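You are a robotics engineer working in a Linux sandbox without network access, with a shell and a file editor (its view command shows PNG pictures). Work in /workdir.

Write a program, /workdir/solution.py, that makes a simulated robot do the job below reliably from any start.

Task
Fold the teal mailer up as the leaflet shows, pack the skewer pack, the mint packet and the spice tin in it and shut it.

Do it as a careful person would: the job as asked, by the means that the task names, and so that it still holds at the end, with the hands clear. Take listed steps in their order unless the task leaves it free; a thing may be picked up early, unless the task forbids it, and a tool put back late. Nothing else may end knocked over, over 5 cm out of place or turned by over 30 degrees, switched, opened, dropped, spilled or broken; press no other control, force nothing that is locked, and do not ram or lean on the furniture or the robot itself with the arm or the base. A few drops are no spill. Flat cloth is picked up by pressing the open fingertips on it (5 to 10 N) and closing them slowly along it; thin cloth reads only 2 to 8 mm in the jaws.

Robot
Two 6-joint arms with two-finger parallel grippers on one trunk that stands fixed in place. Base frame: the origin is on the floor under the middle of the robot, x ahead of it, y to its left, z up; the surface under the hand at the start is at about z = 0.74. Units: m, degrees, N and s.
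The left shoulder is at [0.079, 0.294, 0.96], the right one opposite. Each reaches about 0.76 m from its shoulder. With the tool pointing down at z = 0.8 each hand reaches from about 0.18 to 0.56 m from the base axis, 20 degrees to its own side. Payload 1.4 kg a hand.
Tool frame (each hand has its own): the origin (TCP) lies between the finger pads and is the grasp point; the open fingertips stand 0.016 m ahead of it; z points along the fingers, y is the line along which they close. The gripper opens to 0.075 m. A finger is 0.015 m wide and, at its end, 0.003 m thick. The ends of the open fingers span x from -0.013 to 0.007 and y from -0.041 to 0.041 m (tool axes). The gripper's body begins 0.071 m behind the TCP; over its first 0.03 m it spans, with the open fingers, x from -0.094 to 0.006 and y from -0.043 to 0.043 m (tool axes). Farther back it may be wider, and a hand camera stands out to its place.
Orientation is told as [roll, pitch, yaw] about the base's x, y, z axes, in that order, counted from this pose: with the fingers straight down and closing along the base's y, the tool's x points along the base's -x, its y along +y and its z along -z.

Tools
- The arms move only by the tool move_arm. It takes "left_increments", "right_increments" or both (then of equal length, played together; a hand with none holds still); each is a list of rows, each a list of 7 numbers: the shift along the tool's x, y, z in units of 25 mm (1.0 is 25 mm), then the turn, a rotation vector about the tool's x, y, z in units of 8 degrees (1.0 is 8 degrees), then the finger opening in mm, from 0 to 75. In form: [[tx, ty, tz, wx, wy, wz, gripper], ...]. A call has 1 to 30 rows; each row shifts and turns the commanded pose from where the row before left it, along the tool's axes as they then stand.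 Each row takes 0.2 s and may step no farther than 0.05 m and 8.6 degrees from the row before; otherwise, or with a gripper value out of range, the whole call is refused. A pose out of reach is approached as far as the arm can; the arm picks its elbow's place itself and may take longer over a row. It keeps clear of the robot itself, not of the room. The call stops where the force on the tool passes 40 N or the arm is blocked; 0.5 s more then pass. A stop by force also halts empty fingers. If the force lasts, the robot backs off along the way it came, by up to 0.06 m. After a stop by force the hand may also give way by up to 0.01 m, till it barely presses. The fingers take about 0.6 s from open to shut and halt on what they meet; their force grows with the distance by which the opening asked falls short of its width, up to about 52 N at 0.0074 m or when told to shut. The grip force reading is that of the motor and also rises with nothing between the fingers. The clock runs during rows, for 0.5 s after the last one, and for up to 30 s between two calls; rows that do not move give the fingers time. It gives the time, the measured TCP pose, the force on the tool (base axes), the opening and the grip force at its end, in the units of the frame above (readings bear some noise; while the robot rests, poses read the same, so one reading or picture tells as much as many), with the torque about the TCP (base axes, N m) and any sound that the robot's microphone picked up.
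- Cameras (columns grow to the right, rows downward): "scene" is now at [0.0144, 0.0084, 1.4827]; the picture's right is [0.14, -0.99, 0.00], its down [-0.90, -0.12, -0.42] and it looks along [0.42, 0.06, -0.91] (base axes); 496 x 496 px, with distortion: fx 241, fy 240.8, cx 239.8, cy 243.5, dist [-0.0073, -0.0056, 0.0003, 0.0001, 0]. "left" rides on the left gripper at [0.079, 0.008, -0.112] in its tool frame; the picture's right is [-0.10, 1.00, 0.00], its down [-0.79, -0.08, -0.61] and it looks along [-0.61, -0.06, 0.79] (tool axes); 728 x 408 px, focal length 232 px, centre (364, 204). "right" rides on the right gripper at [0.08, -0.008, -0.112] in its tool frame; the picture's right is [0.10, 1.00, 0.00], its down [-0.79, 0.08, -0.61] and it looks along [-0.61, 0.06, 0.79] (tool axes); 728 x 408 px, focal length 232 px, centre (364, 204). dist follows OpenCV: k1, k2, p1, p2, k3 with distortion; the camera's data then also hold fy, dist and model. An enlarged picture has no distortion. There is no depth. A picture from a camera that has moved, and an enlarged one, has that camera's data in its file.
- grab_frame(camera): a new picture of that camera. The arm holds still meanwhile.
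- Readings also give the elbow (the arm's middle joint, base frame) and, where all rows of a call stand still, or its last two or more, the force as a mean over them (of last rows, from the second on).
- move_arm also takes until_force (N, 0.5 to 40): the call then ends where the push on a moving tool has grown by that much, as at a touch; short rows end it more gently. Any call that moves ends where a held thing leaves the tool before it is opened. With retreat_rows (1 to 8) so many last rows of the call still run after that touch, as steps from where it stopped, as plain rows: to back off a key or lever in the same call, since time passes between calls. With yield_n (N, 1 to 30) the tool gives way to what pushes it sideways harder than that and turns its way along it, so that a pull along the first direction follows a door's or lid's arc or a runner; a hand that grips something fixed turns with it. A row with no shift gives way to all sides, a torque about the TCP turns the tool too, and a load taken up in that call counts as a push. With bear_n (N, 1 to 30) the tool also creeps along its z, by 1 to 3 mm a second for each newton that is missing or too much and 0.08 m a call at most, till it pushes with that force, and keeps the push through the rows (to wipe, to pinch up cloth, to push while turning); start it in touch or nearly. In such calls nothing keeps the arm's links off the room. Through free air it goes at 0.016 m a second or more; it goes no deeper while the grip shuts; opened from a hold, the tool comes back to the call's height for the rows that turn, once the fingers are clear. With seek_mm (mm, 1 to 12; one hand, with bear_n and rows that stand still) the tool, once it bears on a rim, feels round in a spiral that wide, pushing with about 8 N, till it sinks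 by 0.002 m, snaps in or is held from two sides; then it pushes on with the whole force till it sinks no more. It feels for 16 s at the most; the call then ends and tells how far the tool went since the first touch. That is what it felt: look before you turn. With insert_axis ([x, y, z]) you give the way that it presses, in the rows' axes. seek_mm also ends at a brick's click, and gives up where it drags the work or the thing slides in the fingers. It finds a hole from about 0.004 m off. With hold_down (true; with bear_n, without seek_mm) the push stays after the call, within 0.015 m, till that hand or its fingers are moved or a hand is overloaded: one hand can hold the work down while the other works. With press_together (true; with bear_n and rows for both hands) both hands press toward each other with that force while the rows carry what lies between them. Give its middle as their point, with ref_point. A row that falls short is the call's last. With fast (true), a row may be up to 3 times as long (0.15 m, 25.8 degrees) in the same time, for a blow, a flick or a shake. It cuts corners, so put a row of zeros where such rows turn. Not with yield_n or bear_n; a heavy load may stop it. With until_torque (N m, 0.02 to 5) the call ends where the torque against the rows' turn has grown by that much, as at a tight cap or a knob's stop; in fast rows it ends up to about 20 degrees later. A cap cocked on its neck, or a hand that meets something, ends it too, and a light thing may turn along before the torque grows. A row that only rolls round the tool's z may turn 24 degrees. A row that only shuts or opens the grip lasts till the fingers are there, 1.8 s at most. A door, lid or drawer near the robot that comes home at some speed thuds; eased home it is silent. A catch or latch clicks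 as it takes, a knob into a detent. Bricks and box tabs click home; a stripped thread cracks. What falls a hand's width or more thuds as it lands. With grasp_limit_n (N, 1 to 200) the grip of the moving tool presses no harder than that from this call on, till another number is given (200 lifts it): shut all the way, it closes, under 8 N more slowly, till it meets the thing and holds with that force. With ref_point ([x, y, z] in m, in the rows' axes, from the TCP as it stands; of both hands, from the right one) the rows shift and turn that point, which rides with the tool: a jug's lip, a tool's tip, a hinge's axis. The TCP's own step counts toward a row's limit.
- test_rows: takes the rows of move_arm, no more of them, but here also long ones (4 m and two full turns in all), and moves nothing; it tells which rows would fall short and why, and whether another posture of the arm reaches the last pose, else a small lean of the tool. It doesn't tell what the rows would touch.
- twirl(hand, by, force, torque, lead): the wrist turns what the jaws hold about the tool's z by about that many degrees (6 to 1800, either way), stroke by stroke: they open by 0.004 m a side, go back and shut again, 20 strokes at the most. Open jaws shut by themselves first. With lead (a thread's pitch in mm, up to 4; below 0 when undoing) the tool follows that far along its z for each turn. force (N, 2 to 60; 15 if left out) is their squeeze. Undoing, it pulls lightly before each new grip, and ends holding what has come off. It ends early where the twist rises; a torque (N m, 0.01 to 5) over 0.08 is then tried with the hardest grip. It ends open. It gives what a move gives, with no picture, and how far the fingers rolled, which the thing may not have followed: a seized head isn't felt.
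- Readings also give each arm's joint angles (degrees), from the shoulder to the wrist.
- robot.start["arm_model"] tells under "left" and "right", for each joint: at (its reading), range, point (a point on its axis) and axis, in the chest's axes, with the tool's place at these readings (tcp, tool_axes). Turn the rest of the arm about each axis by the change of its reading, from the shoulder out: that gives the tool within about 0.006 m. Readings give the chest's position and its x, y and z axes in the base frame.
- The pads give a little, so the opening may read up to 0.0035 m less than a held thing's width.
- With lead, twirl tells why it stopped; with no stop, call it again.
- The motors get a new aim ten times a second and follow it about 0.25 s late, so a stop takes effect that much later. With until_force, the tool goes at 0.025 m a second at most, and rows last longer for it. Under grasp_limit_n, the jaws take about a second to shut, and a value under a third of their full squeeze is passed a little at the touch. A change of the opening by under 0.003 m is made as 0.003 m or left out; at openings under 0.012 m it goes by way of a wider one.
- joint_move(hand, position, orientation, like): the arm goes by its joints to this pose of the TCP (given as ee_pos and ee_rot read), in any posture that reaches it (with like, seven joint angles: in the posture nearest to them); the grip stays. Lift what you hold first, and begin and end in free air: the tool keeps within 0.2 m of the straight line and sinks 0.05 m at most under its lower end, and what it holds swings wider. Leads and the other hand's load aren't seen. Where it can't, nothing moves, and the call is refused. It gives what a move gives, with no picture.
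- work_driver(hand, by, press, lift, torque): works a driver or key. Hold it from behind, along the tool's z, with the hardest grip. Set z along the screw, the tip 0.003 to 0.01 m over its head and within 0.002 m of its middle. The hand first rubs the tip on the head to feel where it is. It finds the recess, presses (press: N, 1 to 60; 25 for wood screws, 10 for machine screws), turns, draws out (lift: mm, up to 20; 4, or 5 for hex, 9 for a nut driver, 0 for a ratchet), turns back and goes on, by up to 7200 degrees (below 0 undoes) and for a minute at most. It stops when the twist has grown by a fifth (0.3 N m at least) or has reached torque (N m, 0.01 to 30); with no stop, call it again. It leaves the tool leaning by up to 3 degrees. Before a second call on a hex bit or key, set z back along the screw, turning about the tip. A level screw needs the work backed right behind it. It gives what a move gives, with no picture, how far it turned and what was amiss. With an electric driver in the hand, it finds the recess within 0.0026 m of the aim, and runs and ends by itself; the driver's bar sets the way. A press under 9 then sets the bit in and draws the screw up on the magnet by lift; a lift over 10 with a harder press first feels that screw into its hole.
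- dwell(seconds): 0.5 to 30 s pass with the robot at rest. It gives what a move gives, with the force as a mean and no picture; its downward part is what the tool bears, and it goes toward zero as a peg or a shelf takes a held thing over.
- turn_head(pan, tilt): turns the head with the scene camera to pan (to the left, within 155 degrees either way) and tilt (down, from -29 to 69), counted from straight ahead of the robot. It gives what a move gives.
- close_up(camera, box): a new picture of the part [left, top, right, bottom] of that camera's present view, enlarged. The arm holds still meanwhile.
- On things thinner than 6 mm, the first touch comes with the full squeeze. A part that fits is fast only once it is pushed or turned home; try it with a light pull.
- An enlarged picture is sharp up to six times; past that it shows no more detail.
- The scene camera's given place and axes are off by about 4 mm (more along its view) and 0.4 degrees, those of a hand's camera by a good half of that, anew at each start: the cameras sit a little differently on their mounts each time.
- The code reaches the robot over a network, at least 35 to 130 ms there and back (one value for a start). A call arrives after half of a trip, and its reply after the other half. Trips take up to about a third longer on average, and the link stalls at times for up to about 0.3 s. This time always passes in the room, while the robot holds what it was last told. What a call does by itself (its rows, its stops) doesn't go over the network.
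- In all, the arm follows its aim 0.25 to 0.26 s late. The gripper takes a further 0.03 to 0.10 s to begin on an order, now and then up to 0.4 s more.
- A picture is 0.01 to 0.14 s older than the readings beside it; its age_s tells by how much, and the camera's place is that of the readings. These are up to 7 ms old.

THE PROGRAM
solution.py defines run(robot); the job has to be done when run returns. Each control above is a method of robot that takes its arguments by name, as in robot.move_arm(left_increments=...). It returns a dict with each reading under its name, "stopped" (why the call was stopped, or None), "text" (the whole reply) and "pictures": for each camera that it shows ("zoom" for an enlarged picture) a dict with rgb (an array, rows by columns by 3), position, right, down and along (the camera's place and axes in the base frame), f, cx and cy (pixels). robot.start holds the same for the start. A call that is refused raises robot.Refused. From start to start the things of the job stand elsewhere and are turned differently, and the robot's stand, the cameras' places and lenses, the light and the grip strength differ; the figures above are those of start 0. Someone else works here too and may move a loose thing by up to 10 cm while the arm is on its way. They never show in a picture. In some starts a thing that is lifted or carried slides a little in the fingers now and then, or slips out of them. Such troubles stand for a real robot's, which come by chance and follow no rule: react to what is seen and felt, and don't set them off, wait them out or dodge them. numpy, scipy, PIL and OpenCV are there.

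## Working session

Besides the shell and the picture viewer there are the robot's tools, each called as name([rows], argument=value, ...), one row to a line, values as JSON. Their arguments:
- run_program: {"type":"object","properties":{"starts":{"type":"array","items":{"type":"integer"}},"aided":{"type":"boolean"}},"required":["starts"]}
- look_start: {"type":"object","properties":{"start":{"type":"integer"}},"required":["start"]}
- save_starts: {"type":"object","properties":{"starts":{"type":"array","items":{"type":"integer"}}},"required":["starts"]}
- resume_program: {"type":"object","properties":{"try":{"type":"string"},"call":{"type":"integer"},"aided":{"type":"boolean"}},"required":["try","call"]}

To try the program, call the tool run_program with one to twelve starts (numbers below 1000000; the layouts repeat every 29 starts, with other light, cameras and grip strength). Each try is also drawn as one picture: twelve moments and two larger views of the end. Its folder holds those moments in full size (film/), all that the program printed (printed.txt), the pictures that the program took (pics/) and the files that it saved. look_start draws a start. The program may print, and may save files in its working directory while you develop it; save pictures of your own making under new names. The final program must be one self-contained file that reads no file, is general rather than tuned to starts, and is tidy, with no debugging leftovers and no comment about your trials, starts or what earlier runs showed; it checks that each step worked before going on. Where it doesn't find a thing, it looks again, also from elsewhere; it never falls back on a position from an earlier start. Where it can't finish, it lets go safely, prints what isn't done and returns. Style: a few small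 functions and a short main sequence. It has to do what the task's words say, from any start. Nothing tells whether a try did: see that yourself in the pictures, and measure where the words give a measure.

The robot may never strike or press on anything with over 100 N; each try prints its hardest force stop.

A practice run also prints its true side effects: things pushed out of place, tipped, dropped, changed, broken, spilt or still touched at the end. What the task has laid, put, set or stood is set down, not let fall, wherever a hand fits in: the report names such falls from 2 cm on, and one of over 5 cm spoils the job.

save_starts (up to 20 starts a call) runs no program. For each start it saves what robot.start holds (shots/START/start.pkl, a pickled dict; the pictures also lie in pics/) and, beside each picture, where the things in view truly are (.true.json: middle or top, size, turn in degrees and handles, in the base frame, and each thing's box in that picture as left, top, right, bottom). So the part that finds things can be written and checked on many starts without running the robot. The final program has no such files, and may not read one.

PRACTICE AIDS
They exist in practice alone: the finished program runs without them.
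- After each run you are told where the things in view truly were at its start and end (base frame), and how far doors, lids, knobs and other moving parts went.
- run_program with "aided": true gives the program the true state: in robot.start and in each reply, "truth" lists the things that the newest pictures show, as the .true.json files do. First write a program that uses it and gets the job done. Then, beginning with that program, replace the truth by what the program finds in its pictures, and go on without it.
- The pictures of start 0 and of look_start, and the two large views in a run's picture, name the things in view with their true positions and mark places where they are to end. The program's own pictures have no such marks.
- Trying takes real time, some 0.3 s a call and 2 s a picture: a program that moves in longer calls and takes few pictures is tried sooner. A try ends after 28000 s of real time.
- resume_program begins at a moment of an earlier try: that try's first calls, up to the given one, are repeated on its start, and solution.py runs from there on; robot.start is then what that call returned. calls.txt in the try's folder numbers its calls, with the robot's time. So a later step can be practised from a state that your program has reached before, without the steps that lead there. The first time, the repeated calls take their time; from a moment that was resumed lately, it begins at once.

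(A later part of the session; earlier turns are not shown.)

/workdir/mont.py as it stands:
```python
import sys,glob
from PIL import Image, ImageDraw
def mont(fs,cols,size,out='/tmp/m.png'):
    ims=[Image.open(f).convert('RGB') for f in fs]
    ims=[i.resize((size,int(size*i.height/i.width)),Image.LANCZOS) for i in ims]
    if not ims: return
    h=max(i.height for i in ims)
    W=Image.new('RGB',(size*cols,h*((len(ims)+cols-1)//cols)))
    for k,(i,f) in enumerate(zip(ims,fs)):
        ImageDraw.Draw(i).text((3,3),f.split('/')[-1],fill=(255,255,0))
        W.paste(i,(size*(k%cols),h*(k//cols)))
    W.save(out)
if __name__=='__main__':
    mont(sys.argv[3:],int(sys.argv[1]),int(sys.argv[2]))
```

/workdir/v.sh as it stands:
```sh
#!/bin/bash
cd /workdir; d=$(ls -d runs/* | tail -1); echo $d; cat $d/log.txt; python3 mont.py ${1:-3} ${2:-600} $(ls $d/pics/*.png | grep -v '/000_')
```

```bash
cd /workdir && cat dev/kin.py dev/arm.py
```

```text
import numpy as np, pickle, time, re
from scipy.spatial.transform import Rotation as Rot
DOWN = np.diag([-1.0, 1.0, -1.0])
JOINTS = [0, 1, 3, 4, 5, 6]
TIP = np.array([0.0, 0.0, 0.016])
def rv(v): return Rot.from_rotvec(v).as_matrix()
def logR(R): return Rot.from_matrix(R).as_rotvec()
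def T_of(p, R):
    T = np.eye(4); T[:3, :3] = R; T[:3, 3] = p; return T
def rpy(a): return Rot.from_euler('xyz', a, degrees=True).as_matrix() @ DOWN
def to_rpy(R): return Rot.from_matrix(R @ DOWN).as_euler('xyz', degrees=True)
def read_pose(r, h): return T_of(r[h+'_ee_pos'], rpy(r[h+'_ee_rot']))
def skew(a): return np.array([[0,-a[2],a[1]],[a[2],0,-a[0]],[-a[1],a[0],0]])
class Chain:
    def __init__(s, start, h):
        m = start['arm_model'][h]; c = np.array(start['chest position'])
        s.at = np.radians(m['at'])[JOINTS]
        s.range = np.radians(m['range'])[JOINTS]
        s.point = np.array(m['point'])[JOINTS] + c
        s.axis = np.array(m['axis'])[JOINTS]; s.axis /= np.linalg.norm(s.axis, axis=1)[:, None]
        s.K = [skew(a) for a in s.axis]
        s.tool = T_of(np.array(m['tcp']) + c, Rot.from_matrix(np.array(m['tool_axes']).T).as_matrix())
    def fk(s, q, jac=False, pts=False):
        R = np.eye(3); t = np.zeros(3); A = []; P = []
        for i in range(6):
            A.append(R @ s.axis[i]); P.append(R @ s.point[i] + t)
            d = q[i] - s.at[i]; K = s.K[i]
            Ri = np.eye(3) + np.sin(d) * K + (1 - np.cos(d)) * K @ K
            t = t + R @ (s.point[i] - Ri @ s.point[i]); R = R @ Ri
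        T = T_of(t, R) @ s.tool
        if pts: return T, np.array(P)
        if not jac: return T
        A = np.array(A)
        return T, np.vstack([np.cross(A, T[:3, 3] - np.array(P)).T, A.T])
    def ik(s, T, q, low=None, high=None):
        """joints that put the fingertips where T has them, and turn the hand as near to T as they can"""
        low = s.range[:, 0] if low is None else low; high = s.range[:, 1] if high is None else high
        q = np.clip(q, low, high); weight = np.array([1, 1, 1, .01, .01, .01])
        for _ in range(60):
            F, J = s.fk(q, True); lever = F[:3, :3] @ TIP
            J[:3] -= skew(lever) @ J[3:]; J *= weight[:, None]
            e = np.r_[T[:3, 3] + T[:3, :3] @ TIP - F[:3, 3] - lever, logR(T[:3, :3] @ F[:3, :3].T)] * weight
            for _ in range(2):
                dq = np.linalg.solve(J.T @ J + 1e-7 * np.eye(6), J.T @ e)
                J[:, ((q <= low) & (dq < 0)) | ((q >= high) & (dq > 0))] = 0
            if np.abs(dq).max() < 1e-4: break
            q = np.clip(q + dq * min(1, 0.2 / np.abs(dq).max()), low, high)
        return q, np.linalg.norm(e[:3]), np.degrees(np.linalg.norm(e[3:]) * 100)
def lerp(A, B, t):
    return T_of(A[:3, 3] + t * (B[:3, 3] - A[:3, 3]), A[:3, :3] @ rv(t * logR(A[:3, :3].T @ B[:3, :3])))
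def dist(A, B): return np.linalg.norm(A[:3, 3] - B[:3, 3]), np.degrees(np.linalg.norm(logR(A[:3, :3].T @ B[:3, :3])))
def row(A, B, w):
    return [*map(float, A[:3, :3].T @ (B[:3, 3] - A[:3, 3]) / 0.025), *map(float, np.degrees(logR(A[:3, :3].T @ B[:3, :3])) / 8), float(w)]
def line(A, B, step=0.03, turn=7.0):
    d, a = dist(A, B); n = max(1, int(np.ceil(max(d / step, a / turn))))
    return [lerp(A, B, (i + 1) / n) for i in range(n)]
BAND = np.radians([[0.32, 1.0, 0.65, 1.2, 0.9, 0.9], [-0.52, -1.2, -1.15, -1.0, -1.1, -1.2]])
STIFF = np.array([80., 80, 80, 10, 10, 10])
MARGIN = np.radians([[3, 3, 3, 3, 3, 3], [-3, -3, -3, -3, -3, -3]])
class Unreachable(Exception): pass
class Stopped(Exception): pass
class Arm:
    def __init__(s, start, side):
        s.side = side; s.sign = 1 if side == 'left' else -1
        s.chain = Chain(start, side); s.off = np.zeros(6); s.lean = np.zeros(6); s.band = BAND.copy()
        s.width = 1000 * start[side + '_width']; s.push = np.zeros(3)
        s.read(start); s.resync()
    def read(s, r):
        s.reply = r; s.q = np.radians(r[s.side + '_joint angles'])[JOINTS]
        s.opening = r[s.side + '_width']; s.force = np.array(r[s.side + '_wrist_force'])
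    def resync(s):
        s.cmd = read_pose(s.reply, s.side); s.aim = s.q.copy(); s.sent = s.q.copy(); s.lean[:] = 0; s.push = np.zeros(3); s.extra = np.zeros(6)
    def pose(s): return s.chain.fk(s.q + s.off)
    def goal(s): return s.chain.fk(s.aim + s.off)
    def joints(s, T, q=None):
        low, high = s.chain.range.T + s.off + MARGIN
        q, miss, turn = s.chain.ik(T, (s.aim if q is None else q) + s.off, low, high)
        q = q - s.off; s.turned = turn
        if miss > 1e-3 or turn > 25:
            raise Unreachable(f'{s.side} {T[:3,3].round(3).tolist()} {to_rpy(T[:3,:3]).round()} q {np.degrees(q).round()} e {miss:.4f} {turn:.0f}')
        return q
    def command(s, q, push):
        s.lean = np.clip(s.lean + (q - s.aim) / np.radians(0.05), -1, 1); s.aim = q; s.push = push
        J = s.chain.fk(q, True)[1]
        s.sent = q + np.where(s.lean > 0, s.band[0], -s.band[1]) * s.lean + J[:3].T @ push / STIFF + s.extra
        s.sent = np.clip(s.sent, *(s.chain.range.T + MARGIN / 4))
        return s.chain.fk(s.sent)
    def learn(s, before):
        moved = s.q - before
        for j in range(6):
            k = int(s.lean[j] < 0); lag = s.sent[j] - s.q[j]
            if abs(s.lean[j]) == 1 and (moved[j] * s.lean[j] > 0.002 or (s.aim[j] - s.q[j]) * s.lean[j] > 0.002):
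                s.band[k, j] = np.clip(lag, BAND[k, j] - 0.025, BAND[k, j] + 0.025)
class Rig:
    def __init__(s, robot, start):
        s.robot = robot; s.heard = ''; s.start = s.last = start; s.left = Arm(start, 'left'); s.right = Arm(start, 'right'); s.arms = [s.left, s.right]
    def take(s, r):
        s.last = r; s.heard += ''.join(str(r[k]) for k in r if 'sound' in k or 'heard' in k)
        for a in s.arms: a.read(r)
        return r
    def play(s, tracks, **kw):
        """tracks: {arm: [(joints, width, push), ...]}"""
        n = max(map(len, tracks.values())); rows = {a: [] for a in tracks}; source = []
        for i in range(n):
            nxt = {}
            for a, t in tracks.items():
                q, a.width, push = t[min(i, len(t) - 1)]
                nxt[a] = a.command(q, push)
            k = max(len(line(a.cmd, T, 0.048, 8.4)) for a, T in nxt.items()); source += [i] * k
            for a, T in nxt.items():
                Ts = [lerp(a.cmd, T, j / k) for j in range(k + 1)]
                rows[a] += [row(A, B, a.width) for A, B in zip(Ts, Ts[1:])]; a.cmd = T
        for i in range(0, len(source), 30):
            r = s.take(s.robot.move_arm(**{a.side + '_increments': x[i:i + 30] for a, x in rows.items()}, **kw))
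            short = [k for k in r if 'reach' in k]
            for k in r:
                if 'sound' in k or 'heard' in k: log('SOUND', r['time_s'], r[k])
            if r['stopped'] or short:
                log('STOP', (r['stopped'] or '')[:90], [r[k] for k in short], [(np.degrees(a.q), np.degrees(a.aim), a.force, 1000 * a.pose()[:3, 3]) for a in tracks])
                rest = {a: [(a.aim, a.width, a.push)] for a in s.arms}
                for a in s.arms: s.relax(a)
                if 'left the tool' not in (r['stopped'] or ''): raise Stopped(r['stopped'] or short)
                done = source[min(i + int(re.search(r'row (\d+)', r['stopped'])[1]), len(source)) - 1]
                return s.play({**rest, **{a: t[done:] or t[-1:] for a, t in tracks.items()}}, **kw)
        return True
    def relax(s, arm):
        """aim the arm at the pose where it is"""
        r = arm.reply; side = arm.side
        try: s.take(s.robot.joint_move(hand=side, position=r[side + '_ee_pos'], orientation=r[side + '_ee_rot'], like=r[side + '_joint angles']))
        except s.robot.Refused as e: log('refused', e)
        arm.resync(); arm.cmd = read_pose(r, side)
    def track(s, arm, poses, width=None, push=(0, 0, 0), step=0.025, turn=6.0):
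        out = []; A = arm.goal(); q = arm.aim; width = arm.width if width is None else width
        for B in poses:
            for T in line(A, B, step, turn):
                q = arm.joints(T, q); out.append((q, width, np.array(push, float)))
            A = B
        return out
    def go(s, arm, *poses, **kw): arm.extra = 0 * arm.extra; return s.play({arm: s.track(arm, poses, **kw)})
    def reach(s, arm, *poses, tol=0.0012, **kw):
        before = arm.q; ok = s.go(arm, *poses, **kw)
        for i in range(4):
            if not ok: break
            arm.learn(before); before = arm.q
            d, a = dist(arm.pose(), arm.goal())
            if d < tol and a < 0.8: break
            e = arm.aim - arm.q
            arm.lean = np.where(np.abs(e) > 0.0015, np.sign(e), arm.lean)
            ok = s.play({arm: [(arm.aim, arm.width, arm.push)]})
        return ok
    def settle(s, arm, rounds=3):
        """lean harder till the hand is at its aim"""
        for _ in range(rounds):
            if dist(arm.pose(), arm.goal())[0] < 0.0012: break
            arm.extra = arm.extra + 0.9 * (arm.aim - arm.q)
            if not s.play({arm: [(arm.aim, arm.width, arm.push)]}): break
    def touch(s, arm, tip=TIP, step=0.004):
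        """lower the hand till it stops following"""
        height = lambda T: (T[:3, :3] @ tip + T[:3, 3])[2]
        trail = [height(arm.pose())]
        for _ in range(8):
            s.go(arm, shifted(arm.goal(), [0, 0, -step]), step=0.002); trail.append(height(arm.pose()))
            if trail[-2] - trail[-1] < 0.3 * step and trail[-1] - height(arm.goal()) > 0.0045:
                arm.aim = arm.q.copy(); return True
        return False
def shifted(T, d): return T_of(T[:3, 3] + d, T[:3, :3])
def tool(p, z, x, tip=TIP):
    """pose with the tool point `tip` at p, fingers along z, camera side toward x"""
    z = np.array(z, float) / np.linalg.norm(z); x = np.array(x, float); x = x - z * (x @ z); x /= np.linalg.norm(x)
    R = np.array([x, np.cross(z, x), z]).T
    return T_of(np.array(p) - R @ tip, R)
```

```bash
cd /workdir && cat dev/box.py dev/vis.py dev/lab.py
```

```text
def mirrored(half): return half + [(u, -v) for u, v in half[::-1]]
# name: parent, hinge point, direction from the hinge to the free end, outline (mm, flat blank)
PANELS = {
    'base': (None, None, None, mirrored([(-61.5, 103), (61.5, 103)])),
    'front': ('base', (-61.5, 0), (-1, 0), mirrored([(-120.5, 0.1), (-123.7, 7.8), (-131.5, 11), (-131.5, 100), (-61.5, 100)])),
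    'back': ('base', (61.5, 0), (1, 0), mirrored([(61.5, 100), (131.5, 100)])),
    'lid': ('back', (131.5, 0), (1, 0), mirrored([(131.5, 91.5), (252, 91.5)])),
    'tuck': ('lid', (252, 0), (1, 0), mirrored([(252, 87.5), (300, 87.5), (310, 83), (316, 76), (318, 67)]))}
for _s in (1, -1):
    for _name, _parent, _v, _shape in (
            ('front ear', 'front', 100, [(-64, 100), (-129.5, 100), (-128, 132), (-113, 157), (-64, 157)]),
            ('back ear', 'back', 100, [(64, 100), (129.5, 100), (128, 132), (113, 157), (64, 157)]),
            ('wing', 'lid', 91.5, [(135, 91.5), (138, 103), (142, 112), (149, 122), (160, 135), (175, 146.5), (187, 153.5), (224, 153.5), (247, 91.5)]),
            ('outer', 'base', 103, [(-63, 103), (-63, 174), (63, 174), (63, 103)]),
            ('top', ('outer', _s), 174, [(-59, 174), (-59, 181), (59, 181), (59, 174)]),
            ('inner', ('top', _s), 181, [(-58.5, 181), (-56, 249), (56, 249), (58.5, 181)])):
        PANELS[_name, _s] = (_parent, (0, _s * _v), (0, _s), [(u, _s * v) for u, v in _shape])
class Mailer:
    def __init__(s, place):
        s.place = place; s.angle = {n: 0.0 for n in PANELS}
    def frame(s, name, bent={}):
        parent, hinge, out, _ = PANELS[name]
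        if parent is None: return s.place
        R = rv(np.radians(bent.get(name, s.angle[name])) * np.array([out[1], -out[0], 0])); h = np.array([*hinge, 1.5]) / 1000
        return s.frame(parent, bent) @ T_of(h - R @ h, R)
    def point(s, p, name='base', bent={}):
        F = s.frame(name, bent); return F[:3, :3] @ np.array(p) / 1000 + F[:3, 3]
    def way(s, d, name='base', bent={}): return s.frame(name, bent)[:3, :3] @ np.array(d, float)
    def local(s, X): return (np.asarray(X) - s.place[:3, 3]) @ s.place[:3, :3] * 1000
    def tool(s, p, z, x, tip=TIP, name='base', bent={}): return tool(s.point(p, name, bent), s.way(z, name, bent), s.way(x, name, bent), tip)
    def hand(s, p, lean, tip=TIP): return s.tool(p, *zx(*lean), tip)
UP = np.array([0, 0, 1.0])
def zx(az, tilt, roll):
    az, tilt, roll = np.radians([az, tilt, roll]); h = np.array([np.cos(az), np.sin(az), 0]); z = np.sin(tilt) * h - np.cos(tilt) * UP
    return z, np.cos(roll) * (-np.cos(tilt) * h - np.sin(tilt) * UP) + np.sin(roll) * np.cross(UP, h)
def pinch_pose(box, name, bent, p, heading, side):
    """pose with the fingertips on both faces of a panel at p; heading: the fingers' way in the flat blank"""
    z = np.array([np.cos(np.radians(heading)), np.sin(np.radians(heading)), 0])
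    return box.tool((*p, 1.5), z, side * np.cross(UP, z), TIP, name, bent)
import cv2
def half_outline():
    arc = [(-131.5 + 11*np.cos(a), 11*np.sin(a)) for a in np.linspace(0, np.pi/2, 5)]
    return arc + [(-131.5,100),(-129.5,101),(-128,132),(-113,157),(-64,157),(-63,174),(-59,174.5),(-58.5,181),(-56,249),
      (56,249),(58.5,181),(59,174.5),(63,174),(64,157),(113,157),(128,132),(130,100),(135,93),(138,103),(142,112),(149,122),(160,135),(175,146.5),(187,153.5),(224,153.5),(247,93),(252,92),(253,87.5),(300,87.5),(310,83),(316,76),(318,67),(318,0)]
def outline(step=4.0):
    h = half_outline(); P = np.array(h + [(u,-v) for u,v in h[-2:0:-1]])
    pts=[]; nrm=[]
    for a,b in zip(P, np.roll(P,-1,0)):
        L=np.linalg.norm(b-a); n=int(L/step)
        for i in range(n):
            pts.append(a+(b-a)*(i+.5)/n); nrm.append([-(b-a)[1]/L,(b-a)[0]/L])
    return P/1000, np.array(pts)/1000, np.array(nrm)
def cam_T(p): return T_of(p['position'], Rot.from_matrix(np.array([p['right'],p['down'],p['along']]).T).as_matrix())
def project(p, X, T=None):
    T = cam_T(p) if T is None else T
    d = (np.asarray(X) - T[:3,3]) @ T[:3,:3]
    z = np.maximum(d[...,2], 1e-3); x = d[...,0]/z; y = d[...,1]/z
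    if 'dist' in p:
        k1,k2,p1,p2,k3 = p['dist']; r2 = np.minimum(x*x+y*y,3); k = 1+k1*r2+k2*r2**2+k3*r2**3
        x, y = x*k+2*p1*x*y+p2*(r2+2*x*x), y*k+p1*(r2+2*y*y)+2*p2*x*y
    return np.stack([p['cx']+p['f']*x, p['cy']+p.get('fy',p['f'])*y], -1)
def tealness(rgb):
    c = cv2.GaussianBlur(rgb.astype('f4'),(0,0),0.7)
    return (c[...,1]+c[...,2]-2*c[...,0])/(c.sum(-1)+30)
CK = ''
np.set_printoptions(precision=1, suppress=True, linewidth=200)
OFF0 = {'left': [0.82, -3.55, 5.26, -5.98, 0.34, -0.52], 'right': [0.6, -1.65, 2.81, -2.22, 1.68, 2.3]}
NAMES = {'front wall': 'front', 'back wall': 'back', 'lid': 'lid', 'tuck flap': 'tuck'}
for _w, _s in (('left', 1), ('right', -1)):
    for _a, _b in (('front ear',) * 2, ('back ear',) * 2, ('outer wall', 'outer'), ('wall top', 'top'), ('inner wall', 'inner'), ('lid wing', 'wing')): NAMES[f'{_w} {_a}'] = (_b, _s)
def short(n): return n if isinstance(n, str) else 'rl'[n[1] > 0] + ''.join(w[0] for w in n[0].split()).upper()
def truth(r): return {t['name'].replace('teal mailer ', ''): t for t in r.get('truth', [])}
def true_box(g, box=None):
    T = truth(g.last); box = box or Mailer(np.eye(4))
    if 'teal mailer' in T:
        t = T['teal mailer']; box.place = T_of([*t['centre'][:2], 0.74], rv([0, 0, np.radians(t['yaw'] + 90)]))
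    for k, n in NAMES.items():
        if k in T: box.angle[n] = T[k]['now']
    return box
SEEN = {}
def say(g, tag, arm=None, box=None, tip=TIP):
    T = truth(g.last); m = T.get('teal mailer'); now = {short(n): round(T[k]['now']) for k, n in NAMES.items() if k in T}
    if m: now.update(x=round(m['centre'][0] * 1000), y=round(m['centre'][1] * 1000), yaw=round(m['yaw'] + 90), tilt=m['tilt'])
    s = ' '.join(f'{k}={v}' for k, v in now.items() if abs(SEEN.get(k, 0) - v) > (k in 'xy' or abs(v) < 4))
    SEEN.update({k: v for k, v in now.items() if abs(SEEN.get(k, 0) - v) > (k in 'xy' or abs(v) < 4)})
    x = ''; ints = lambda v: ','.join(str(round(a)) for a in v)
    if arm is not None:
        at = lambda P: box.local(P[:3, 3] + P[:3, :3] @ tip)
        x = f"p{ints(at(arm.pose()))} e{ints(at(arm.pose()) - at(arm.goal()))} r{ints(np.degrees(logR(arm.pose()[:3, :3] @ arm.goal()[:3, :3].T)))} F{ints(arm.force)}" + (f' w{arm.opening*1000:.1f}' if abs(arm.opening * 1000 - arm.width) > 0.4 else '')
    snd = [v for k, v in g.last.items() if 'sound' in k or 'heard' in k]
    log(f"{g.last.get('time_s'):.0f} {tag} {s} | {x} {snd or ''}")
def zoom(g, X=(0.44, 0.01, 0.78), half=75):
    u, v = project(g.robot.start['pictures']['scene'] if 'scene' in g.robot.start.get('pictures', {}) else SCENE0, X)
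    return g.robot.close_up(camera='scene', box=[int(u-half), int(v-half), int(u+half), int(v+half)])
SCENE0 = dict(position=[0.0144, 0.0084, 1.4827], right=[0.14, -0.99, 0.0], down=[-0.9, -0.12, -0.42], along=[0.42, 0.06, -0.91], f=241, cx=240, cy=243)
def log(*a):
    with open('log.txt', 'a') as f: print(*a, file=f)
def lab(robot):
    ck = pickle.loads(__import__('base64').b64decode(CK)) if CK else None
    g = Rig(robot, ck['start'] if ck else robot.start); g.take(robot.start)
    for a in g.arms: a.off = np.radians(OFF0[a.side])
    g.box = true_box(g)
    if ck:
        for a, d in zip(g.arms, ck['arms']): a.__dict__.update(d)
        g.box.__dict__.update(ck['box']); g.more = ck['more']
    return g, g.left, g.right, g.box
MOUNT = {h: T_of([x, y, -0.112], Rot.from_matrix(np.array([[-0.1 * s, 1, 0], [-0.79, -0.08 * s, -0.61], [-0.61, -0.06 * s, 0.79]]).T).as_matrix()) for h, x, y, s in (('left', .079, .008, 1), ('right', .08, -.008, -1))}
def peek(g, arm, X, half=34):
    u, v = project(dict(f=232, cx=364, cy=204), X, arm.pose() @ MOUNT[arm.side])
    u = np.clip(u, half, 728 - half); v = np.clip(v, half, 408 - half)
    return g.robot.close_up(camera=arm.side, box=[int(u-half), int(v-half), int(u+half), int(v+half)])
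def at(arm, tip=TIP): return arm.pose()[:3, 3] + arm.pose()[:3, :3] @ tip
TRACE = {}
def trace(q, bent): TRACE[q.tobytes()] = bent
def save(g, name):
    pickle.dump(dict(t=g.last['time_s'], start={k: v for k, v in g.start.items() if k != 'pictures'}, arms=[{k: v for k, v in a.__dict__.items() if k not in ('chain', 'reply')} for a in g.arms], box=g.box.__dict__, more=getattr(g, 'more', None)), open(f'ck_{name}.pkl', 'wb'))
def check(ok, what):
    if not ok and not MOCK: log('FAILED', what); raise SystemError(what)
MOCK = __import__('os').getcwd() == '/tmp'
```

```bash
cd /workdir && cat dev/fold.py
```

```text
UP = np.array([0, 0, 1.0])
CREASE = 1.1
def rest(angle): return max(0, 0.63 * (angle - 12))
def hold(g, arm, box, p, lean, force=16, over=100):
    """press the blank to the table at p with the shut fingertips"""
    g.go(arm, box.hand((*p, over), lean), width=0, step=0.04, turn=8)
    g.reach(arm, box.hand((*p, 20), lean), step=0.02); g.go(arm, box.hand((*p, 5), lean), step=0.004)
    g.go(arm, arm.goal(), push=-force * UP); say(g, 'hold', arm, box)
def brace(arm, push): return [(arm.aim, arm.width, np.array(push, float))]
def lift_off(g, arm, by=0.1):
    g.play({arm: brace(arm, [0, 0, 0])}); g.go(arm, shifted(arm.goal(), by * UP), step=0.04)
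def pry(g, arm, holder, box, edge, inward, arm_mm, x, force, lift, top, name=None, width=40):
    """raise a flat panel by its edge, with the friction of one finger pad"""
    inward = np.array([*inward, 0.])
    z = 0.12 * inward - UP; R = box.tool((0, 0, 0), z, x)[:3, :3]; way = box.way(inward)
    pad = np.array([0, -np.sign(R[:, 1] @ way) * width / 2000, TIP[2]])
    pose = lambda s, h: box.tool(np.array([*edge, h]) + s * inward, z, x, pad)
    g.go(arm, pose(-12, 100), pose(-12, 25), width=width, step=0.04, turn=8)
    g.reach(arm, pose(-8, 14)); g.go(arm, pose(-8, 2), step=0.004); g.go(arm, arm.goal(), push=-3 * UP); say(g, 'down', arm, box, pad)
    h = box.local(at(arm, pad))[2]; down = holder.push
    g.go(arm, pose(0, h), push=2 * way - 2 * UP, step=0.003)
    g.play({arm: brace(arm, force * way - 2 * UP), holder: brace(holder, down - 0.4 * force * way)})
    track = []; q = arm.aim; a = 0
    while a < top:
        a += np.degrees(min(2.5 + a / 5, 7) / arm_mm); r = np.radians(a); k = np.radians(max(0, a - 20))
        q = arm.joints(pose(arm_mm * (1 - np.cos(r)), h + arm_mm * np.sin(r)), q); trace(q, {name: a} if name else {})
        track.append((q, width, force * min(1, 1.3 - a / 100) * (np.cos(k) * way - np.sin(k) * UP) + UP * min(a / 2, lift)))
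    say(g, 'in', arm, box, pad)
    g.play({arm: track}); say(g, f'pry {h:.1f}', arm, box, pad)
    g.take(g.robot.dwell(seconds=2))
    g.play({arm: brace(arm, [0, 0, 0]), holder: brace(holder, down)})
    g.go(arm, shifted(arm.goal(), 0.012 * (UP - way)), pose(-15, arm_mm * np.sin(r) + 15), step=0.03)
def against(box, name, bent, p, lean, gap=0):
    """pose with the shut fingertips at the point p of a panel's outer face"""
    R = box.hand((0, 0, 0), lean)[:3, :3]; n = box.way(UP, name, bent)
    return tool(box.point((*p, -gap - 6 * abs(n @ R[:, 0]) - 3 * abs(n @ R[:, 1])), name, bent), R[:, 2], R[:, 0])
def follow(g, arm, keys, pose, step, width, chunk=4, gain=0.6, wait=0, tip=TIP, quiet=False):
    """move through the key rows, read between them by pose(row) -> (pose, push, bent), leaning harder where the hand lags"""
    track = []; q = arm.aim; keys = np.array(keys, float)
    if not gain: arm.extra = 0 * arm.extra
    for a, b in zip(keys, keys[1:]):
        n = int((np.abs(b - a) / step).max()) + 1
        for i in range(1, n + 1):
            T, push, bent = pose(*(a + (b - a) * i / n)); q = arm.joints(T, q); trace(q, bent); track.append((q, width, push))
    track += [track[-1]] * int(wait * chunk / (0.6 + 0.2 * chunk))
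    for i in range(0, len(track), chunk):
        g.play({arm: track[i:i + chunk]}); quiet or say(g, "go", arm, g.box, tip)
        arm.extra = np.clip(arm.extra + gain * (arm.aim - arm.q), -0.1, 0.1)
    g.box.angle.update(bent)
def pad_of(box, lean, way, width=40):
    """the tip of the finger that lies on the side away from `way`"""
    R = box.hand((0, 0, 0), lean)[:3, :3]
    return np.array([0, -np.sign(R[:, 1] @ box.way(way)) * width / 2000, TIP[2]])
def tent(g, box):
    L, R = g.left, g.right; V = -70; lean = (0, 8, -90); pad = pad_of(box, lean, (1, 0, 0), 30)
    g.go(R, box.hand((-140, -100, 120), lean), step=0.04, turn=8, width=30)
    hold(g, L, box, (108, 0), (-80, 44, -40), 18); true_box(g, box)
    g.reach(R, box.hand((-143, V, 40), lean, pad), box.hand((-140, V, 14), lean, pad)); g.go(R, box.hand((-140, V, 2), lean, pad), step=0.004); g.go(R, R.goal(), push=-3 * UP); say(g, 'down', R, box, pad)
    h = box.local(at(R, pad))[2]; down = L.push
    def edge(a, tilt, deep, inward, up):
        r = np.radians(a); c, s = np.cos(r), np.sin(r)
        return box.hand((61.5 - 193 * c, V, h + 193 * s), (0, tilt, -90), pad - [0, 0, deep / 1000]), box.way([inward * c + up * s, inward / 8, up * c - inward * s]), {}
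    g.go(R, edge(0, 8, 0, 0, 0)[0], push=box.way([2, 0, -2]), step=0.003)
    g.play({R: brace(R, edge(0, 8, 0, 9, -2)[1]), L: brace(L, down - box.way([4, 0, 0]))}); say(g, 'in', R, box, pad)
    follow(g, R, [(0, 8, 0, 9, -1), (1.5, 8, 0, 9, 1.5), (4, 10, 0, 9, 2), (15, 22, 1, 9, 2), (30, 30, 4, 8, 2), (48, 30, 8, 6, 2)], edge, [1, 2, 2, 9, 1.2], 30, chunk=10, gain=0, tip=pad)
    g.take(g.robot.dwell(seconds=6)); say(g, 'top', R, box, pad)
    g.play({L: brace(L, down)})
    follow(g, R, [(48, 30, 8, 3, 0), (14, 20, 8, 0, 0)], edge, [4, 4, 2, 9, 1.2], 30, chunk=30, gain=0, tip=pad)
    g.go(R, shifted(R.goal(), box.way([-0.02, 0, 0.0])), shifted(R.goal(), box.way([-0.02, -0.02, 0.03]))); box.angle.update(back=12); true_box(g, box); say(g, 'V'); save(g, 'V')
def front_wall3(g, box):
    L, R = g.left, g.right; V = -50; rise = np.radians(box.angle['back'])
    def grip(wall, down=5): return pinch_pose(box, 'front', {'front': wall}, (-107, V), 47, -1), -down * UP, {'front': wall}
    T = grip(62)[0]; low = np.array([0, -0.0375 * np.sign(T[2, 1]), TIP[2]]); edge = 61.5 - 193 * np.cos(rise)
    under = lambda ahead, h: tool(box.point((edge + ahead, V, h)), T[:3, 2], T[:3, 0], low)
    g.go(R, under(-12, 70), width=75, step=0.04, turn=8); g.reach(R, under(-6, 22), step=0.015); g.go(R, under(0, 11), step=0.003); say(g, 'before', R, box, low)
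    g.go(R, under(16, 11), step=0.004); say(g, 'under', R, box, low); zoom(g)
    track = g.track(R, [T], step=0.005)
    g.play({R: [(q, w, p) for (q, _, p), w in zip(track, np.linspace(75, 0, len(track) + 1)[1:])] + [(track[-1][0], 0, -3 * UP)] * 3}); say(g, 'pinch', R, box); zoom(g)
    check(R.opening > 0.001, 'no pinch')
    g.play({L: brace(L, [0, 0, 0])}); g.go(L, shifted(L.goal(), [0.0, 0.03, 0.06]), shifted(L.goal(), [-0.03, 0.2, 0.12]), step=0.04); say(g, 'holder off', R, box)
    follow(g, R, [(62, 3), (100, 6), (150, 6)], grip, 5, 0, chunk=6, gain=0); zoom(g)
    g.take(g.robot.dwell(seconds=9)); say(g, 'held', R, box)
    follow(g, R, [(150, 6), (84, 3)], grip, 6, 0, chunk=30, gain=0)
    g.go(R, R.goal(), width=40); g.go(R, shifted(R.goal(), -0.06 * R.goal()[:3, 2])); box.angle.update(front=80); true_box(g, box); say(g, 'free'); zoom(g); save(g, 'front')
def pinch_front(g, arm, box, v=-50, heading=30):
    at_wall = lambda r, a=78: pinch_pose(box, "front", {"front": a}, (-61.5 - r, v), heading, -1)
    g.go(arm, at_wall(110), width=36, step=0.04, turn=8); g.reach(arm, at_wall(85), at_wall(45), step=0.02)
    g.play({arm: [(arm.aim, 0, np.zeros(3))] * 4 + [(arm.aim, 0, -6 * UP)]}); check(arm.opening > 0.001, 'no front')
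    g.go(arm, at_wall(45, 62), push=-6 * UP); say(g, 'front held', arm, box); return at_wall
def let_go(g, arm, by=0.06, width=40):
    g.play({arm: [(arm.aim, arm.width, np.zeros(3))] + [(arm.aim, width, np.zeros(3))] * 2}); T = arm.goal(); g.go(arm, shifted(T, -by * T[:3, 2]), step=0.02)
def back_wall3(g, box):
    L, R = g.left, g.right; W = ('wing', 1)
    def slot(back, lid, wing, heading, ahead=0, up=0):
        bent = {'back': back, 'lid': lid, W: wing}
        return pinch_pose(box, W, bent, (192, 120), heading, -1), box.way([ahead, 0, up]), bent
    g.go(L, box.hand((180, 200, 130), (-62, 60, -80)), step=0.04, turn=8, width=40)
    g.go(R, shifted(R.goal(), 0.06 * UP))
    hold(g, R, box, (8, -18), (63, 22, -30), over=150); true_box(g, box); a = box.angle['back']
    T = slot(a, 0, 30, -72)[0]; z, x = T[:3, 2], T[:3, 0]; low = np.array([0, -0.02 * np.sign(T[2, 1]), TIP[2]]); h = max(9, 130 * np.sin(np.radians(a)) - 16); u = 61.5 + 130 * np.cos(np.radians(a))
    g.reach(L, box.tool((u - 10, 172, h + 20), z, x, low), step=0.02); g.go(L, box.tool((u - 9, 165, h), z, x, low), step=0.004); say(g, 'before', L, box, low); zoom(g)
    g.go(L, box.tool((u + 2, 122, h), z, x, low), step=0.008); say(g, 'under', L, box, low)
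    g.go(L, slot(a + 2, 2, 30, -73)[0], width=14, step=0.005); g.play({L: [(L.aim, 0, L.push)] * 5}); say(g, 'slot', L, box); save(g, 'slot'); check(L.opening > 0.001, 'no wing')
    follow(g, L, [(a + 2, 2, 30, -73, 0, 2), (35, 3, 27, -82, -1, 2), (60, 3, 26, -92, -1.5, 2), (80, 0, 18, -102, -2, 0), (86, 0, 16, -102, -2, -9)], slot, [4, 4, 4, 4, 2, 3], 0, chunk=15, gain=0)
    lift_off(g, R, 0.1); g.go(R, box.hand((-20, -230, 150), (63, 35, -30)), box.hand((90, -220, 110), (80, 55, -30)), step=0.04, turn=8); say(g, 'alone', L, box); save(g, 'alone')
    end = (158, -14, 0, -100, 0, -10)
    up = [(86, 0, 16, -102, -2, -9), (110, 0, 12, -104, -4, -10), (135, -8, 4, -104, -3, -10), end]
    follow(g, L, up, slot, 4, 0, wait=9, gain=0.4); zoom(g); g.robot.grab_frame(camera='right')
    follow(g, L, [end, (120, -8, 8, -102, -1, -5), (90, -5, 16, -100, 0, -3)], slot, 6, 0, chunk=30, gain=0)
    let_go(g, L); true_box(g, box); say(g, 'free'); zoom(g); g.robot.grab_frame(camera='right'); save(g, 'back')
def sided(s, lean): return s * lean[0], lean[1], s * lean[2]
def aside(box, s): return box.hand((-40, s * 215, 140), sided(s, (-60, 42, -75)))
def ears(g, box, s):
    arm, holder = (g.left, g.right)[::s]
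    g.play({a: g.track(a, [aside(box, a.sign)], 0, step=0.04, turn=8) for a in g.arms})
    g.go(holder, box.hand((-10, -s * 110, 125), sided(s, (60, 30, -33))), step=0.04, turn=8)
    hold(g, holder, box, (12, -s * 13), sided(s, (60, 27, -33)), over=105); true_box(g, box)
    for name, e, keys in ((('back ear', s), 1, [(-10, -72, 55, -90, 22), (-10, -72, 55, -90, 0), (90, -58, 52, -108, 0), (130, -42, 47, -124, 0), (163, -31, 50, -120, 0)]),
                          (('front ear', s), -1, [(0, -50, 55, -90, 22), (0, -50, 55, -90, 0), (90, -70, 55, -98, 0), (130, -78, 57, -100, 0), (163, -85, 62, -90, 0)])):
        def push(a, az, tilt, roll, gap, out=0): return against(box, name, {name: a}, (e * 97, s * (141 + out)), sided(s, (az, tilt, roll)), gap), np.zeros(3), {name: a}
        T = push(*keys[0], 45)[0]
        g.go(arm, shifted(T, 0.02 * UP), step=0.04, turn=8); g.reach(arm, push(*keys[0])[0]); say(g, 'before', arm, box)
        follow(g, arm, keys, push, [9, 6, 6, 6, 8], 0, chunk=7, gain=0); g.settle(arm); say(g, 'in', arm, box); zoom(g)
        g.take(g.robot.dwell(seconds=6)); say(g, 'held', arm, box)
        follow(g, arm, [keys[4], keys[3], keys[2], (75, *keys[2][1:4], 20)], push, [12, 8, 8, 8, 10], 0, chunk=30, gain=0); box.angle[name] = 88
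        g.go(arm, shifted(arm.goal(), box.way([0, s * 0.05, 0.02]))); say(g, 'free'); zoom(g)
    lift_off(g, holder, 0.1); g.go(holder, box.hand((-10, -s * 110, 125), sided(s, (60, 30, -33))), step=0.04, turn=8); true_box(g, box); save(g, f'ears{s}')
def astride(box, s, u, v, h, tilt, lean, tip=TIP):
    """pose with the jaws across a side wall; tilt: toward the box, lean: toward the lid"""
    t, l = np.radians([tilt, lean]); way = np.array([0, -s * np.sin(t), -np.cos(t)]); ahead = np.array([1., 0, 0])
    return box.tool((u, s * v, h), np.cos(l) * way + np.sin(l) * ahead, np.sin(l) * way - np.cos(l) * ahead, tip)
def rolled(s, outer, over): return {('outer', s): outer, ('top', s): min(over, 90, over / 2 + 20), ('inner', s): over - min(over, 90, over / 2 + 20)}
def roll_pose(box, s, outer, over, tilt, width, lean=38, u=0, reach=42):
    bent = rolled(s, outer, over); p = box.local(box.point((0, s * (181 + reach), 0), ('inner', s), bent))
    return astride(box, s, u, s * p[1], p[2], tilt, lean, TIP - [0, s * width / 2000, 0]), bent
def square_up(g, box, s):
    arm = (g.left, g.right)[::s][0]
    pose = lambda u, v, h: box.hand((u, s * v, h), sided(s, (-65 + u / 4, 57, 0)))
    g.go(arm, pose(-30, 150, 110), width=0, step=0.04, turn=8)
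    for e in (-1, 1):
        g.go(arm, pose(e * 40, 82, 85)); g.go(arm, pose(e * 40, 82, 68), step=0.004); g.go(arm, arm.goal(), push=-4 * UP); say(g, 'on ear', arm, box)
        for u, h in ((30, 66), (20, 62), (10, 56)): g.go(arm, pose(e * u, 82, h), push=-4 * UP, step=0.004); say(g, 'press', arm, box)
        zoom(g); g.go(arm, pose(e * 10, 82, 85))
    g.go(arm, pose(0, 170, 130)); true_box(g, box); say(g, 'square')
def side(g, box, s):
    arm, holder = (g.left, g.right)[::s]; inward = box.way([0, -s, 0]); O = ('outer', s)
    g.go(holder, box.hand((-10, -s * 110, 135), sided(s, (60, 30, -33))), width=0, step=0.04, turn=8)
    hold(g, holder, box, (8, -s * 42), sided(s, (62, 25, -29)), over=105); true_box(g, box); save(g, f'held{s}')
def pry_side(g, box, s):
    arm, holder = (g.left, g.right)[::s]; inward = box.way([0, -s, 0]); O = ('outer', s)
    pad = TIP + [0, s * 0.02, 0]; at_edge = lambda v, h, lean=0, tilt=8: astride(box, s, 0, v, h, tilt, lean, pad)
    g.go(arm, at_edge(262, 90), at_edge(262, 25), width=40, step=0.04, turn=8); g.reach(arm, at_edge(259, 14)); g.go(arm, at_edge(259, 2), step=0.004); g.go(arm, arm.goal(), push=-3 * UP); say(g, 'down', arm, box, pad)
    h = box.local(at(arm, pad))[2]; g.go(arm, at_edge(249, h), push=2 * inward - 2 * UP, step=0.003)
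    def edge(a, force, up):
        r = np.radians(a); c, n = np.cos(r), np.sin(r); k = 0.85 * r
        return astride(box, s, 0, 176 + 73 * c, h + 73 * n, 8 + a / 8, 14 * r * r, pad), (force * np.cos(k) + up * np.sin(k)) * inward + (up * np.cos(k) - force * np.sin(k)) * UP, {('top', s): a}
    g.play({arm: brace(arm, 6.5 * inward - 2 * UP)}); say(g, 'in', arm, box, pad)
    follow(g, arm, [(0, 6.5, -1), (4, 6.5, 1), (30, 6.5, 1), (68, 6, 1)], edge, [3.5, 9, 9], 40, chunk=4, gain=0, tip=pad); zoom(g)
    g.take(g.robot.dwell(seconds=2))
    follow(g, arm, [(68, 3, 0), (35, 0, 0)], edge, 8, 40, chunk=30, gain=0, tip=pad)
    g.go(arm, shifted(arm.goal(), -0.04 * inward)); say(g, 'raised'); zoom(g); save(g, f'raised{s}')
def roll(g, box, s):
    arm, holder = (g.left, g.right)[::s]; inward = box.way([0, -s, 0])
    keys = np.array([(0, 25, 50, 0), (20, 38, 57, 10), (45, 42, 60, 50), (70, 45, 60, 75), (90, 55, 60, 75), (90, 90, 45, 68), (90, 135, 22, 44), (90, 180, 0, 12)], float)
    T = roll_pose(box, s, *keys[0])[0]
    g.go(arm, shifted(T, -0.045 * inward + 0.02 * UP), width=0); g.reach(arm, shifted(T, -0.04 * inward - 0.004 * UP)); g.go(arm, shifted(T, -0.004 * UP), step=0.01); say(g, 'under', arm, box)
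    for a, b in zip(keys, keys[1:]):
        track = []; q = arm.aim
        for k in np.linspace(a, b, 7)[1:]:
            T, bent = roll_pose(box, s, *k); q = arm.joints(T, q); trace(q, bent); track.append((q, k[3], np.zeros(3)))
        g.play({arm: track}); say(g, f'roll {b}', arm, box, TIP - [0, s * b[3] / 2000, 0])
    g.heard = ''
    g.go(arm, astride(box, s, 4, 100, 20, 0, 41), step=0.004, push=-3 * UP); say(g, 'palm', arm, box)
    for force in (14, 20, 22):
        g.play({arm: [(arm.aim, w, -force * UP) for w in (12, 0, 0, 0, 14, 14, 14)]}); say(g, f'lock {force}', arm, box)
        if 'click' in g.heard: break
    g.play({arm: [(arm.aim, 36, 0 * UP)] * 2}); g.go(arm, shifted(arm.goal(), 0.075 * UP)); g.go(arm, aside(box, s), step=0.04, turn=8)
    lift_off(g, holder, 0.1); g.go(holder, box.hand((-10, -s * 110, 135), sided(s, (60, 30, -33))), aside(box, -s), step=0.04, turn=8)
    true_box(g, box); box.angle.update(rolled(s, 90, 180)); say(g, 'locked'); zoom(g); save(g, f'locked{s}')
```

resume_program(try="055_start0", call=295, aided=true)

```text
start 0: the program crashed; ended at 490 s after 51 calls; force stops 1, the hardest at 40 N; side effects: kit box is still touched; kit box right inner is still touched; kit box right roll is still touched; picture: runs/056_start0/film.png
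truly, at the start (base frame, m): teal mailer middle [0.424, 0.016, 0.741], turned -90.0 degrees; skewer pack middle [0.3, -0.295, 0.748], turned -112.0 degrees; teal mailer inside top [0.428, 0.016, 0.743], turned -90.0 degrees; mint packet middle [0.284, 0.262, 0.748], turned -157.0 degrees; spice tin middle [0.228, 0.411, 0.748], turned -64.0 degrees; teal mailer left front ear middle [0.329, 0.144, 0.741], turned to -0.0 degrees (shut 90.0, open 0.0); teal mailer front wall middle [0.327, 0.017, 0.741], turned to 0.0 degrees (shut 90.0, open 0.0); teal mailer right front ear middle [0.327, -0.111, 0.741], turned to -0.0 degrees (shut 90.0, open 0.0); teal mailer left wall top middle [0.425, 0.194, 0.741], turned to 0.0 degrees (shut 90.0, open 0.0); teal mailer left inner wall middle [0.425, 0.232, 0.741], turned to 0.0 degrees (shut 90.0, open 0.0); teal mailer left outer wall middle [0.425, 0.155, 0.741], turned to 0.0 degrees (shut 90.0, open 0.0); teal mailer right outer wall middle [0.423, -0.123, 0.741], turned to 0.0 degrees (shut 90.0, open 0.0); teal mailer right wall top middle [0.423, -0.162, 0.741], turned to 0.0 degrees (shut 90.0, open 0.0); teal mailer left back ear middle [0.52, 0.143, 0.741], turned to 0.0 degrees (shut 90.0, open 0.0); teal mailer right inner wall middle [0.422, -0.2, 0.741], turned to 0.0 degrees (shut 90.0, open 0.0); teal mailer right back ear middle [0.519, -0.112, 0.741], turned to 0.0 degrees (shut 90.0, open 0.0)
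truly, at the end (base frame, m): teal mailer middle [0.435, -0.002, 0.741], turned -87.0 degrees; skewer pack middle [0.289, -0.294, 0.748], turned -104.0 degrees; teal mailer inside top [0.439, -0.002, 0.743], turned -87.0 degrees; mint packet middle [0.284, 0.262, 0.748], turned -157.0 degrees; teal mailer right outer wall middle [0.44, -0.106, 0.777], turned to 89.2 degrees (shut 90.0, open 0.0); teal mailer right inner wall middle [0.44, -0.088, 0.779], turned to 65.1 degrees (shut 90.0, open 0.0); teal mailer right front ear middle [0.405, -0.104, 0.777], turned to 89.5 degrees (shut 90.0, open 0.0); teal mailer right back ear middle [0.475, -0.1, 0.777], turned to 89.5 degrees (shut 90.0, open 0.0); teal mailer right wall top middle [0.44, -0.103, 0.812], turned to 97.2 degrees (shut 90.0, open 0.0); teal mailer left inner wall middle [0.43, 0.094, 0.778], turned to 93.8 degrees (shut 90.0, open 0.0); teal mailer left outer wall middle [0.43, 0.101, 0.777], turned to 89.6 degrees (shut 90.0, open 0.0); teal mailer left front ear middle [0.395, 0.096, 0.777], turned to 89.5 degrees (shut 90.0, open 0.0); teal mailer back wall middle [0.498, 0.001, 0.777], turned to 88.0 degrees (shut 90.0, open 0.0); teal mailer left wall top middle [0.43, 0.098, 0.813], turned to 85.6 degrees (shut 90.0, open 0.0); teal mailer front wall middle [0.372, -0.005, 0.777], turned to 87.9 degrees (shut 90.0, open 0.0); teal mailer right lid wing middle [0.508, -0.117, 0.873], turned to 0.1 degrees (shut 90.0, open 0.0)
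truly, parts that move: teal mailer left front ear turns from 90 (shut) to 0 (open) degrees: -0 at the start, -0 to 90.3 on the way, 89.5 at the end; teal mailer front wall turns from 90 (shut) to 0 (open) degrees: 0 at the start, 0 to 87.9 on the way, 87.9 at the end; teal mailer right front ear turns from 90 (shut) to 0 (open) degrees: -0 at the start, -0 to 90.1 on the way, 89.5 at the end; teal mailer left wall top turns from 90 (shut) to 0 (open) degrees: 0 at the start, 0 to 85.8 on the way, 85.6 at the end; teal mailer left inner wall turns from 90 (shut) to 0 (open) degrees: 0 at the start, 0 to 112.8 on the way, 93.8 at the end; teal mailer left outer wall turns from 90 (shut) to 0 (open) degrees: 0 at the start, 0 to 90.4 on the way, 89.6 at the end; teal mailer right outer wall turns from 90 (shut) to 0 (open) degrees: 0 at the start, 0 to 90.3 on the way, 89.2 at the end; teal mailer right wall top turns from 90 (shut) to 0 (open) degrees: 0 at the start, -0.1 to 99.1 on the way, 97.2 at the end
Traceback (most recent call last):
  File "solution.py", line 474, in run
    side(g, box, -1); pry_side(g, box, -1); roll(g, box, -1)
                                            ~~~~^^^^^^^^^^^^
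  File "solution.py", line 467, in roll
    g.play({arm: [(arm.aim, 36, 0 * UP)] * 2}); g.go(arm, shifted(arm.goal(), 0.075 * UP)); g.go(arm, aside(box, s), step=0.04, turn=8)
    ~~~~~~^^^^^^^^^^^^^^^^^^^^^^^^^^^^^^^^^^^^
  File "solution.py", line 122, in play
    if 'left the tool' not in (r['stopped'] or ''): raise Stopped(r['stopped'] or short)
                                                    ^^^^^^^^^^^^^^^^^^^^^^^^^^^^^^^^^^^^
<run_path>.Stopped: stopped in row 2 (right hand): the force on the tool passed its limit at 40 N (the readings are from after the stop); the commanded pose is now the measured one
```

```bash
cd /workdir && ./v.sh 3 600; ls runs/056_start0 runs/056_start0/film
```

```text
runs/056_start0
438 hold front=88 back=88 lFE=90 lBE=90 lO=90 lT=86 lI=94 lW=12 rFE=90 rBE=96 x=434 y=-2 yaw=3 | p9,43,7 e1,1,2 r0,0,0 F-4,1,21 
444 down  | p-1,-258,0 e-1,1,-2 r0,0,0 F2,-1,7 
446 in  | p-1,-256,0 e-1,-7,0 r-1,0,0 F0,-9,8 w40.7 
447 go rO=2 | p-3,-246,8 e-3,2,-6 r0,1,0 F6,-4,-3 w40.5 
449 go rT=6 rI=6 | p-1,-243,25 e-1,-1,-5 r-1,0,0 F10,-4,-2 w40.5 
450 go rO=4 rT=12 rI=11 | p-2,-238,38 e-2,-3,-6 r-1,1,0 F10,-6,-1 w40.5 
452 go rT=21 rI=15 | p-2,-230,51 e-2,-8,-6 r-2,1,0 F9,-6,0 w40.5 
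453 go rO=0 rT=41 | p-3,-215,63 e-3,-8,-3 r-2,1,0 F8,-5,2 
454 go rT=45 rI=16 | p-3,-211,66 e-3,-7,-2 r-2,1,0 F7,-6,3 
458 go rT=22 rI=4 | p-1,-239,41 e-1,-4,-2 r-1,0,0 F-9,0,1 
459 raised  |  
467 under rT=26 rI=6 | p3,-224,18 e3,-5,1 r-1,-1,0 F3,-4,-5 
469 roll [20. 38. 57. 10.] rO=15 rT=35 rI=9 | p2,-202,64 e2,-5,-3 r-1,0,-1 F5,-4,-4 w9.0 
471 roll [45. 42. 60. 50.] rO=38 rT=42 rI=12 | p1,-162,98 e1,-5,-3 r0,0,-1 F3,-4,2 
473 roll [70. 45. 60. 75.] rO=66 rT=41 | p1,-110,117 e1,-2,3 r0,-1,0 F1,-2,6 w74.6 
475 roll [90. 55. 60. 75.] rO=90 rT=40 rI=11 | p3,-68,108 e3,-4,6 r0,-1,0 F-5,-5,7 
477 roll [90. 90. 45. 68.] rT=61 rI=14 | p12,-58,92 e12,-4,15 r1,-3,-1 F-1,-3,-3 w69.1 
478 roll [ 90. 135.  22.  44.] rBE=95 rT=99 rI=22 | p14,-66,59 e14,-1,15 r2,-3,-1 F-1,-4,-2 w41.8 
480 roll [ 90. 180.   0.  12.] rBE=90 rI=62 | p15,-90,46 e15,4,16 r3,-3,-2 F-7,-8,6 w17.8 
482 palm  | p14,-97,44 e10,3,24 r2,-2,-1 F-7,-4,21 w17.8 
484 lock 14 rT=98 rI=63 | p11,-98,39 e7,2,19 r1,-2,-1 F-8,-5,28 w18.3 
486 lock 20 rI=64 | p8,-99,37 e4,1,17 r1,-2,-1 F-11,-7,33 w18.0 
488 lock 22 rT=97 rI=65 | p7,-100,35 e3,0,15 r0,-2,-1 F-11,-8,35 w18.0 
STOP stopped in row 2 (right hand): the force on the tool passed its limit at 40 N (the reading [] [(array([ 32.7,  33.1, 122.3, -10.9, 107.1,  22. ]), array([ 32.5,  32.8, 122.4, -11.1, 107.5,  21.3]), array([-2.7, -1.5,  6.2]), array([430.7, -99.9, 770. ]))]
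runs/056_start0:
calls.txt
ck_held-1.pkl
ck_raised-1.pkl
film
film.png
log.txt
pics
printed.txt
solution.py

runs/056_start0/film:
00_401s.png
01_401s.png
02_423s.png
03_423s.png
04_423s.png
05_445s.png
06_445s.png
07_469s.png
08_469s.png
09_469s.png
10_490s.png
11_490s.png
```

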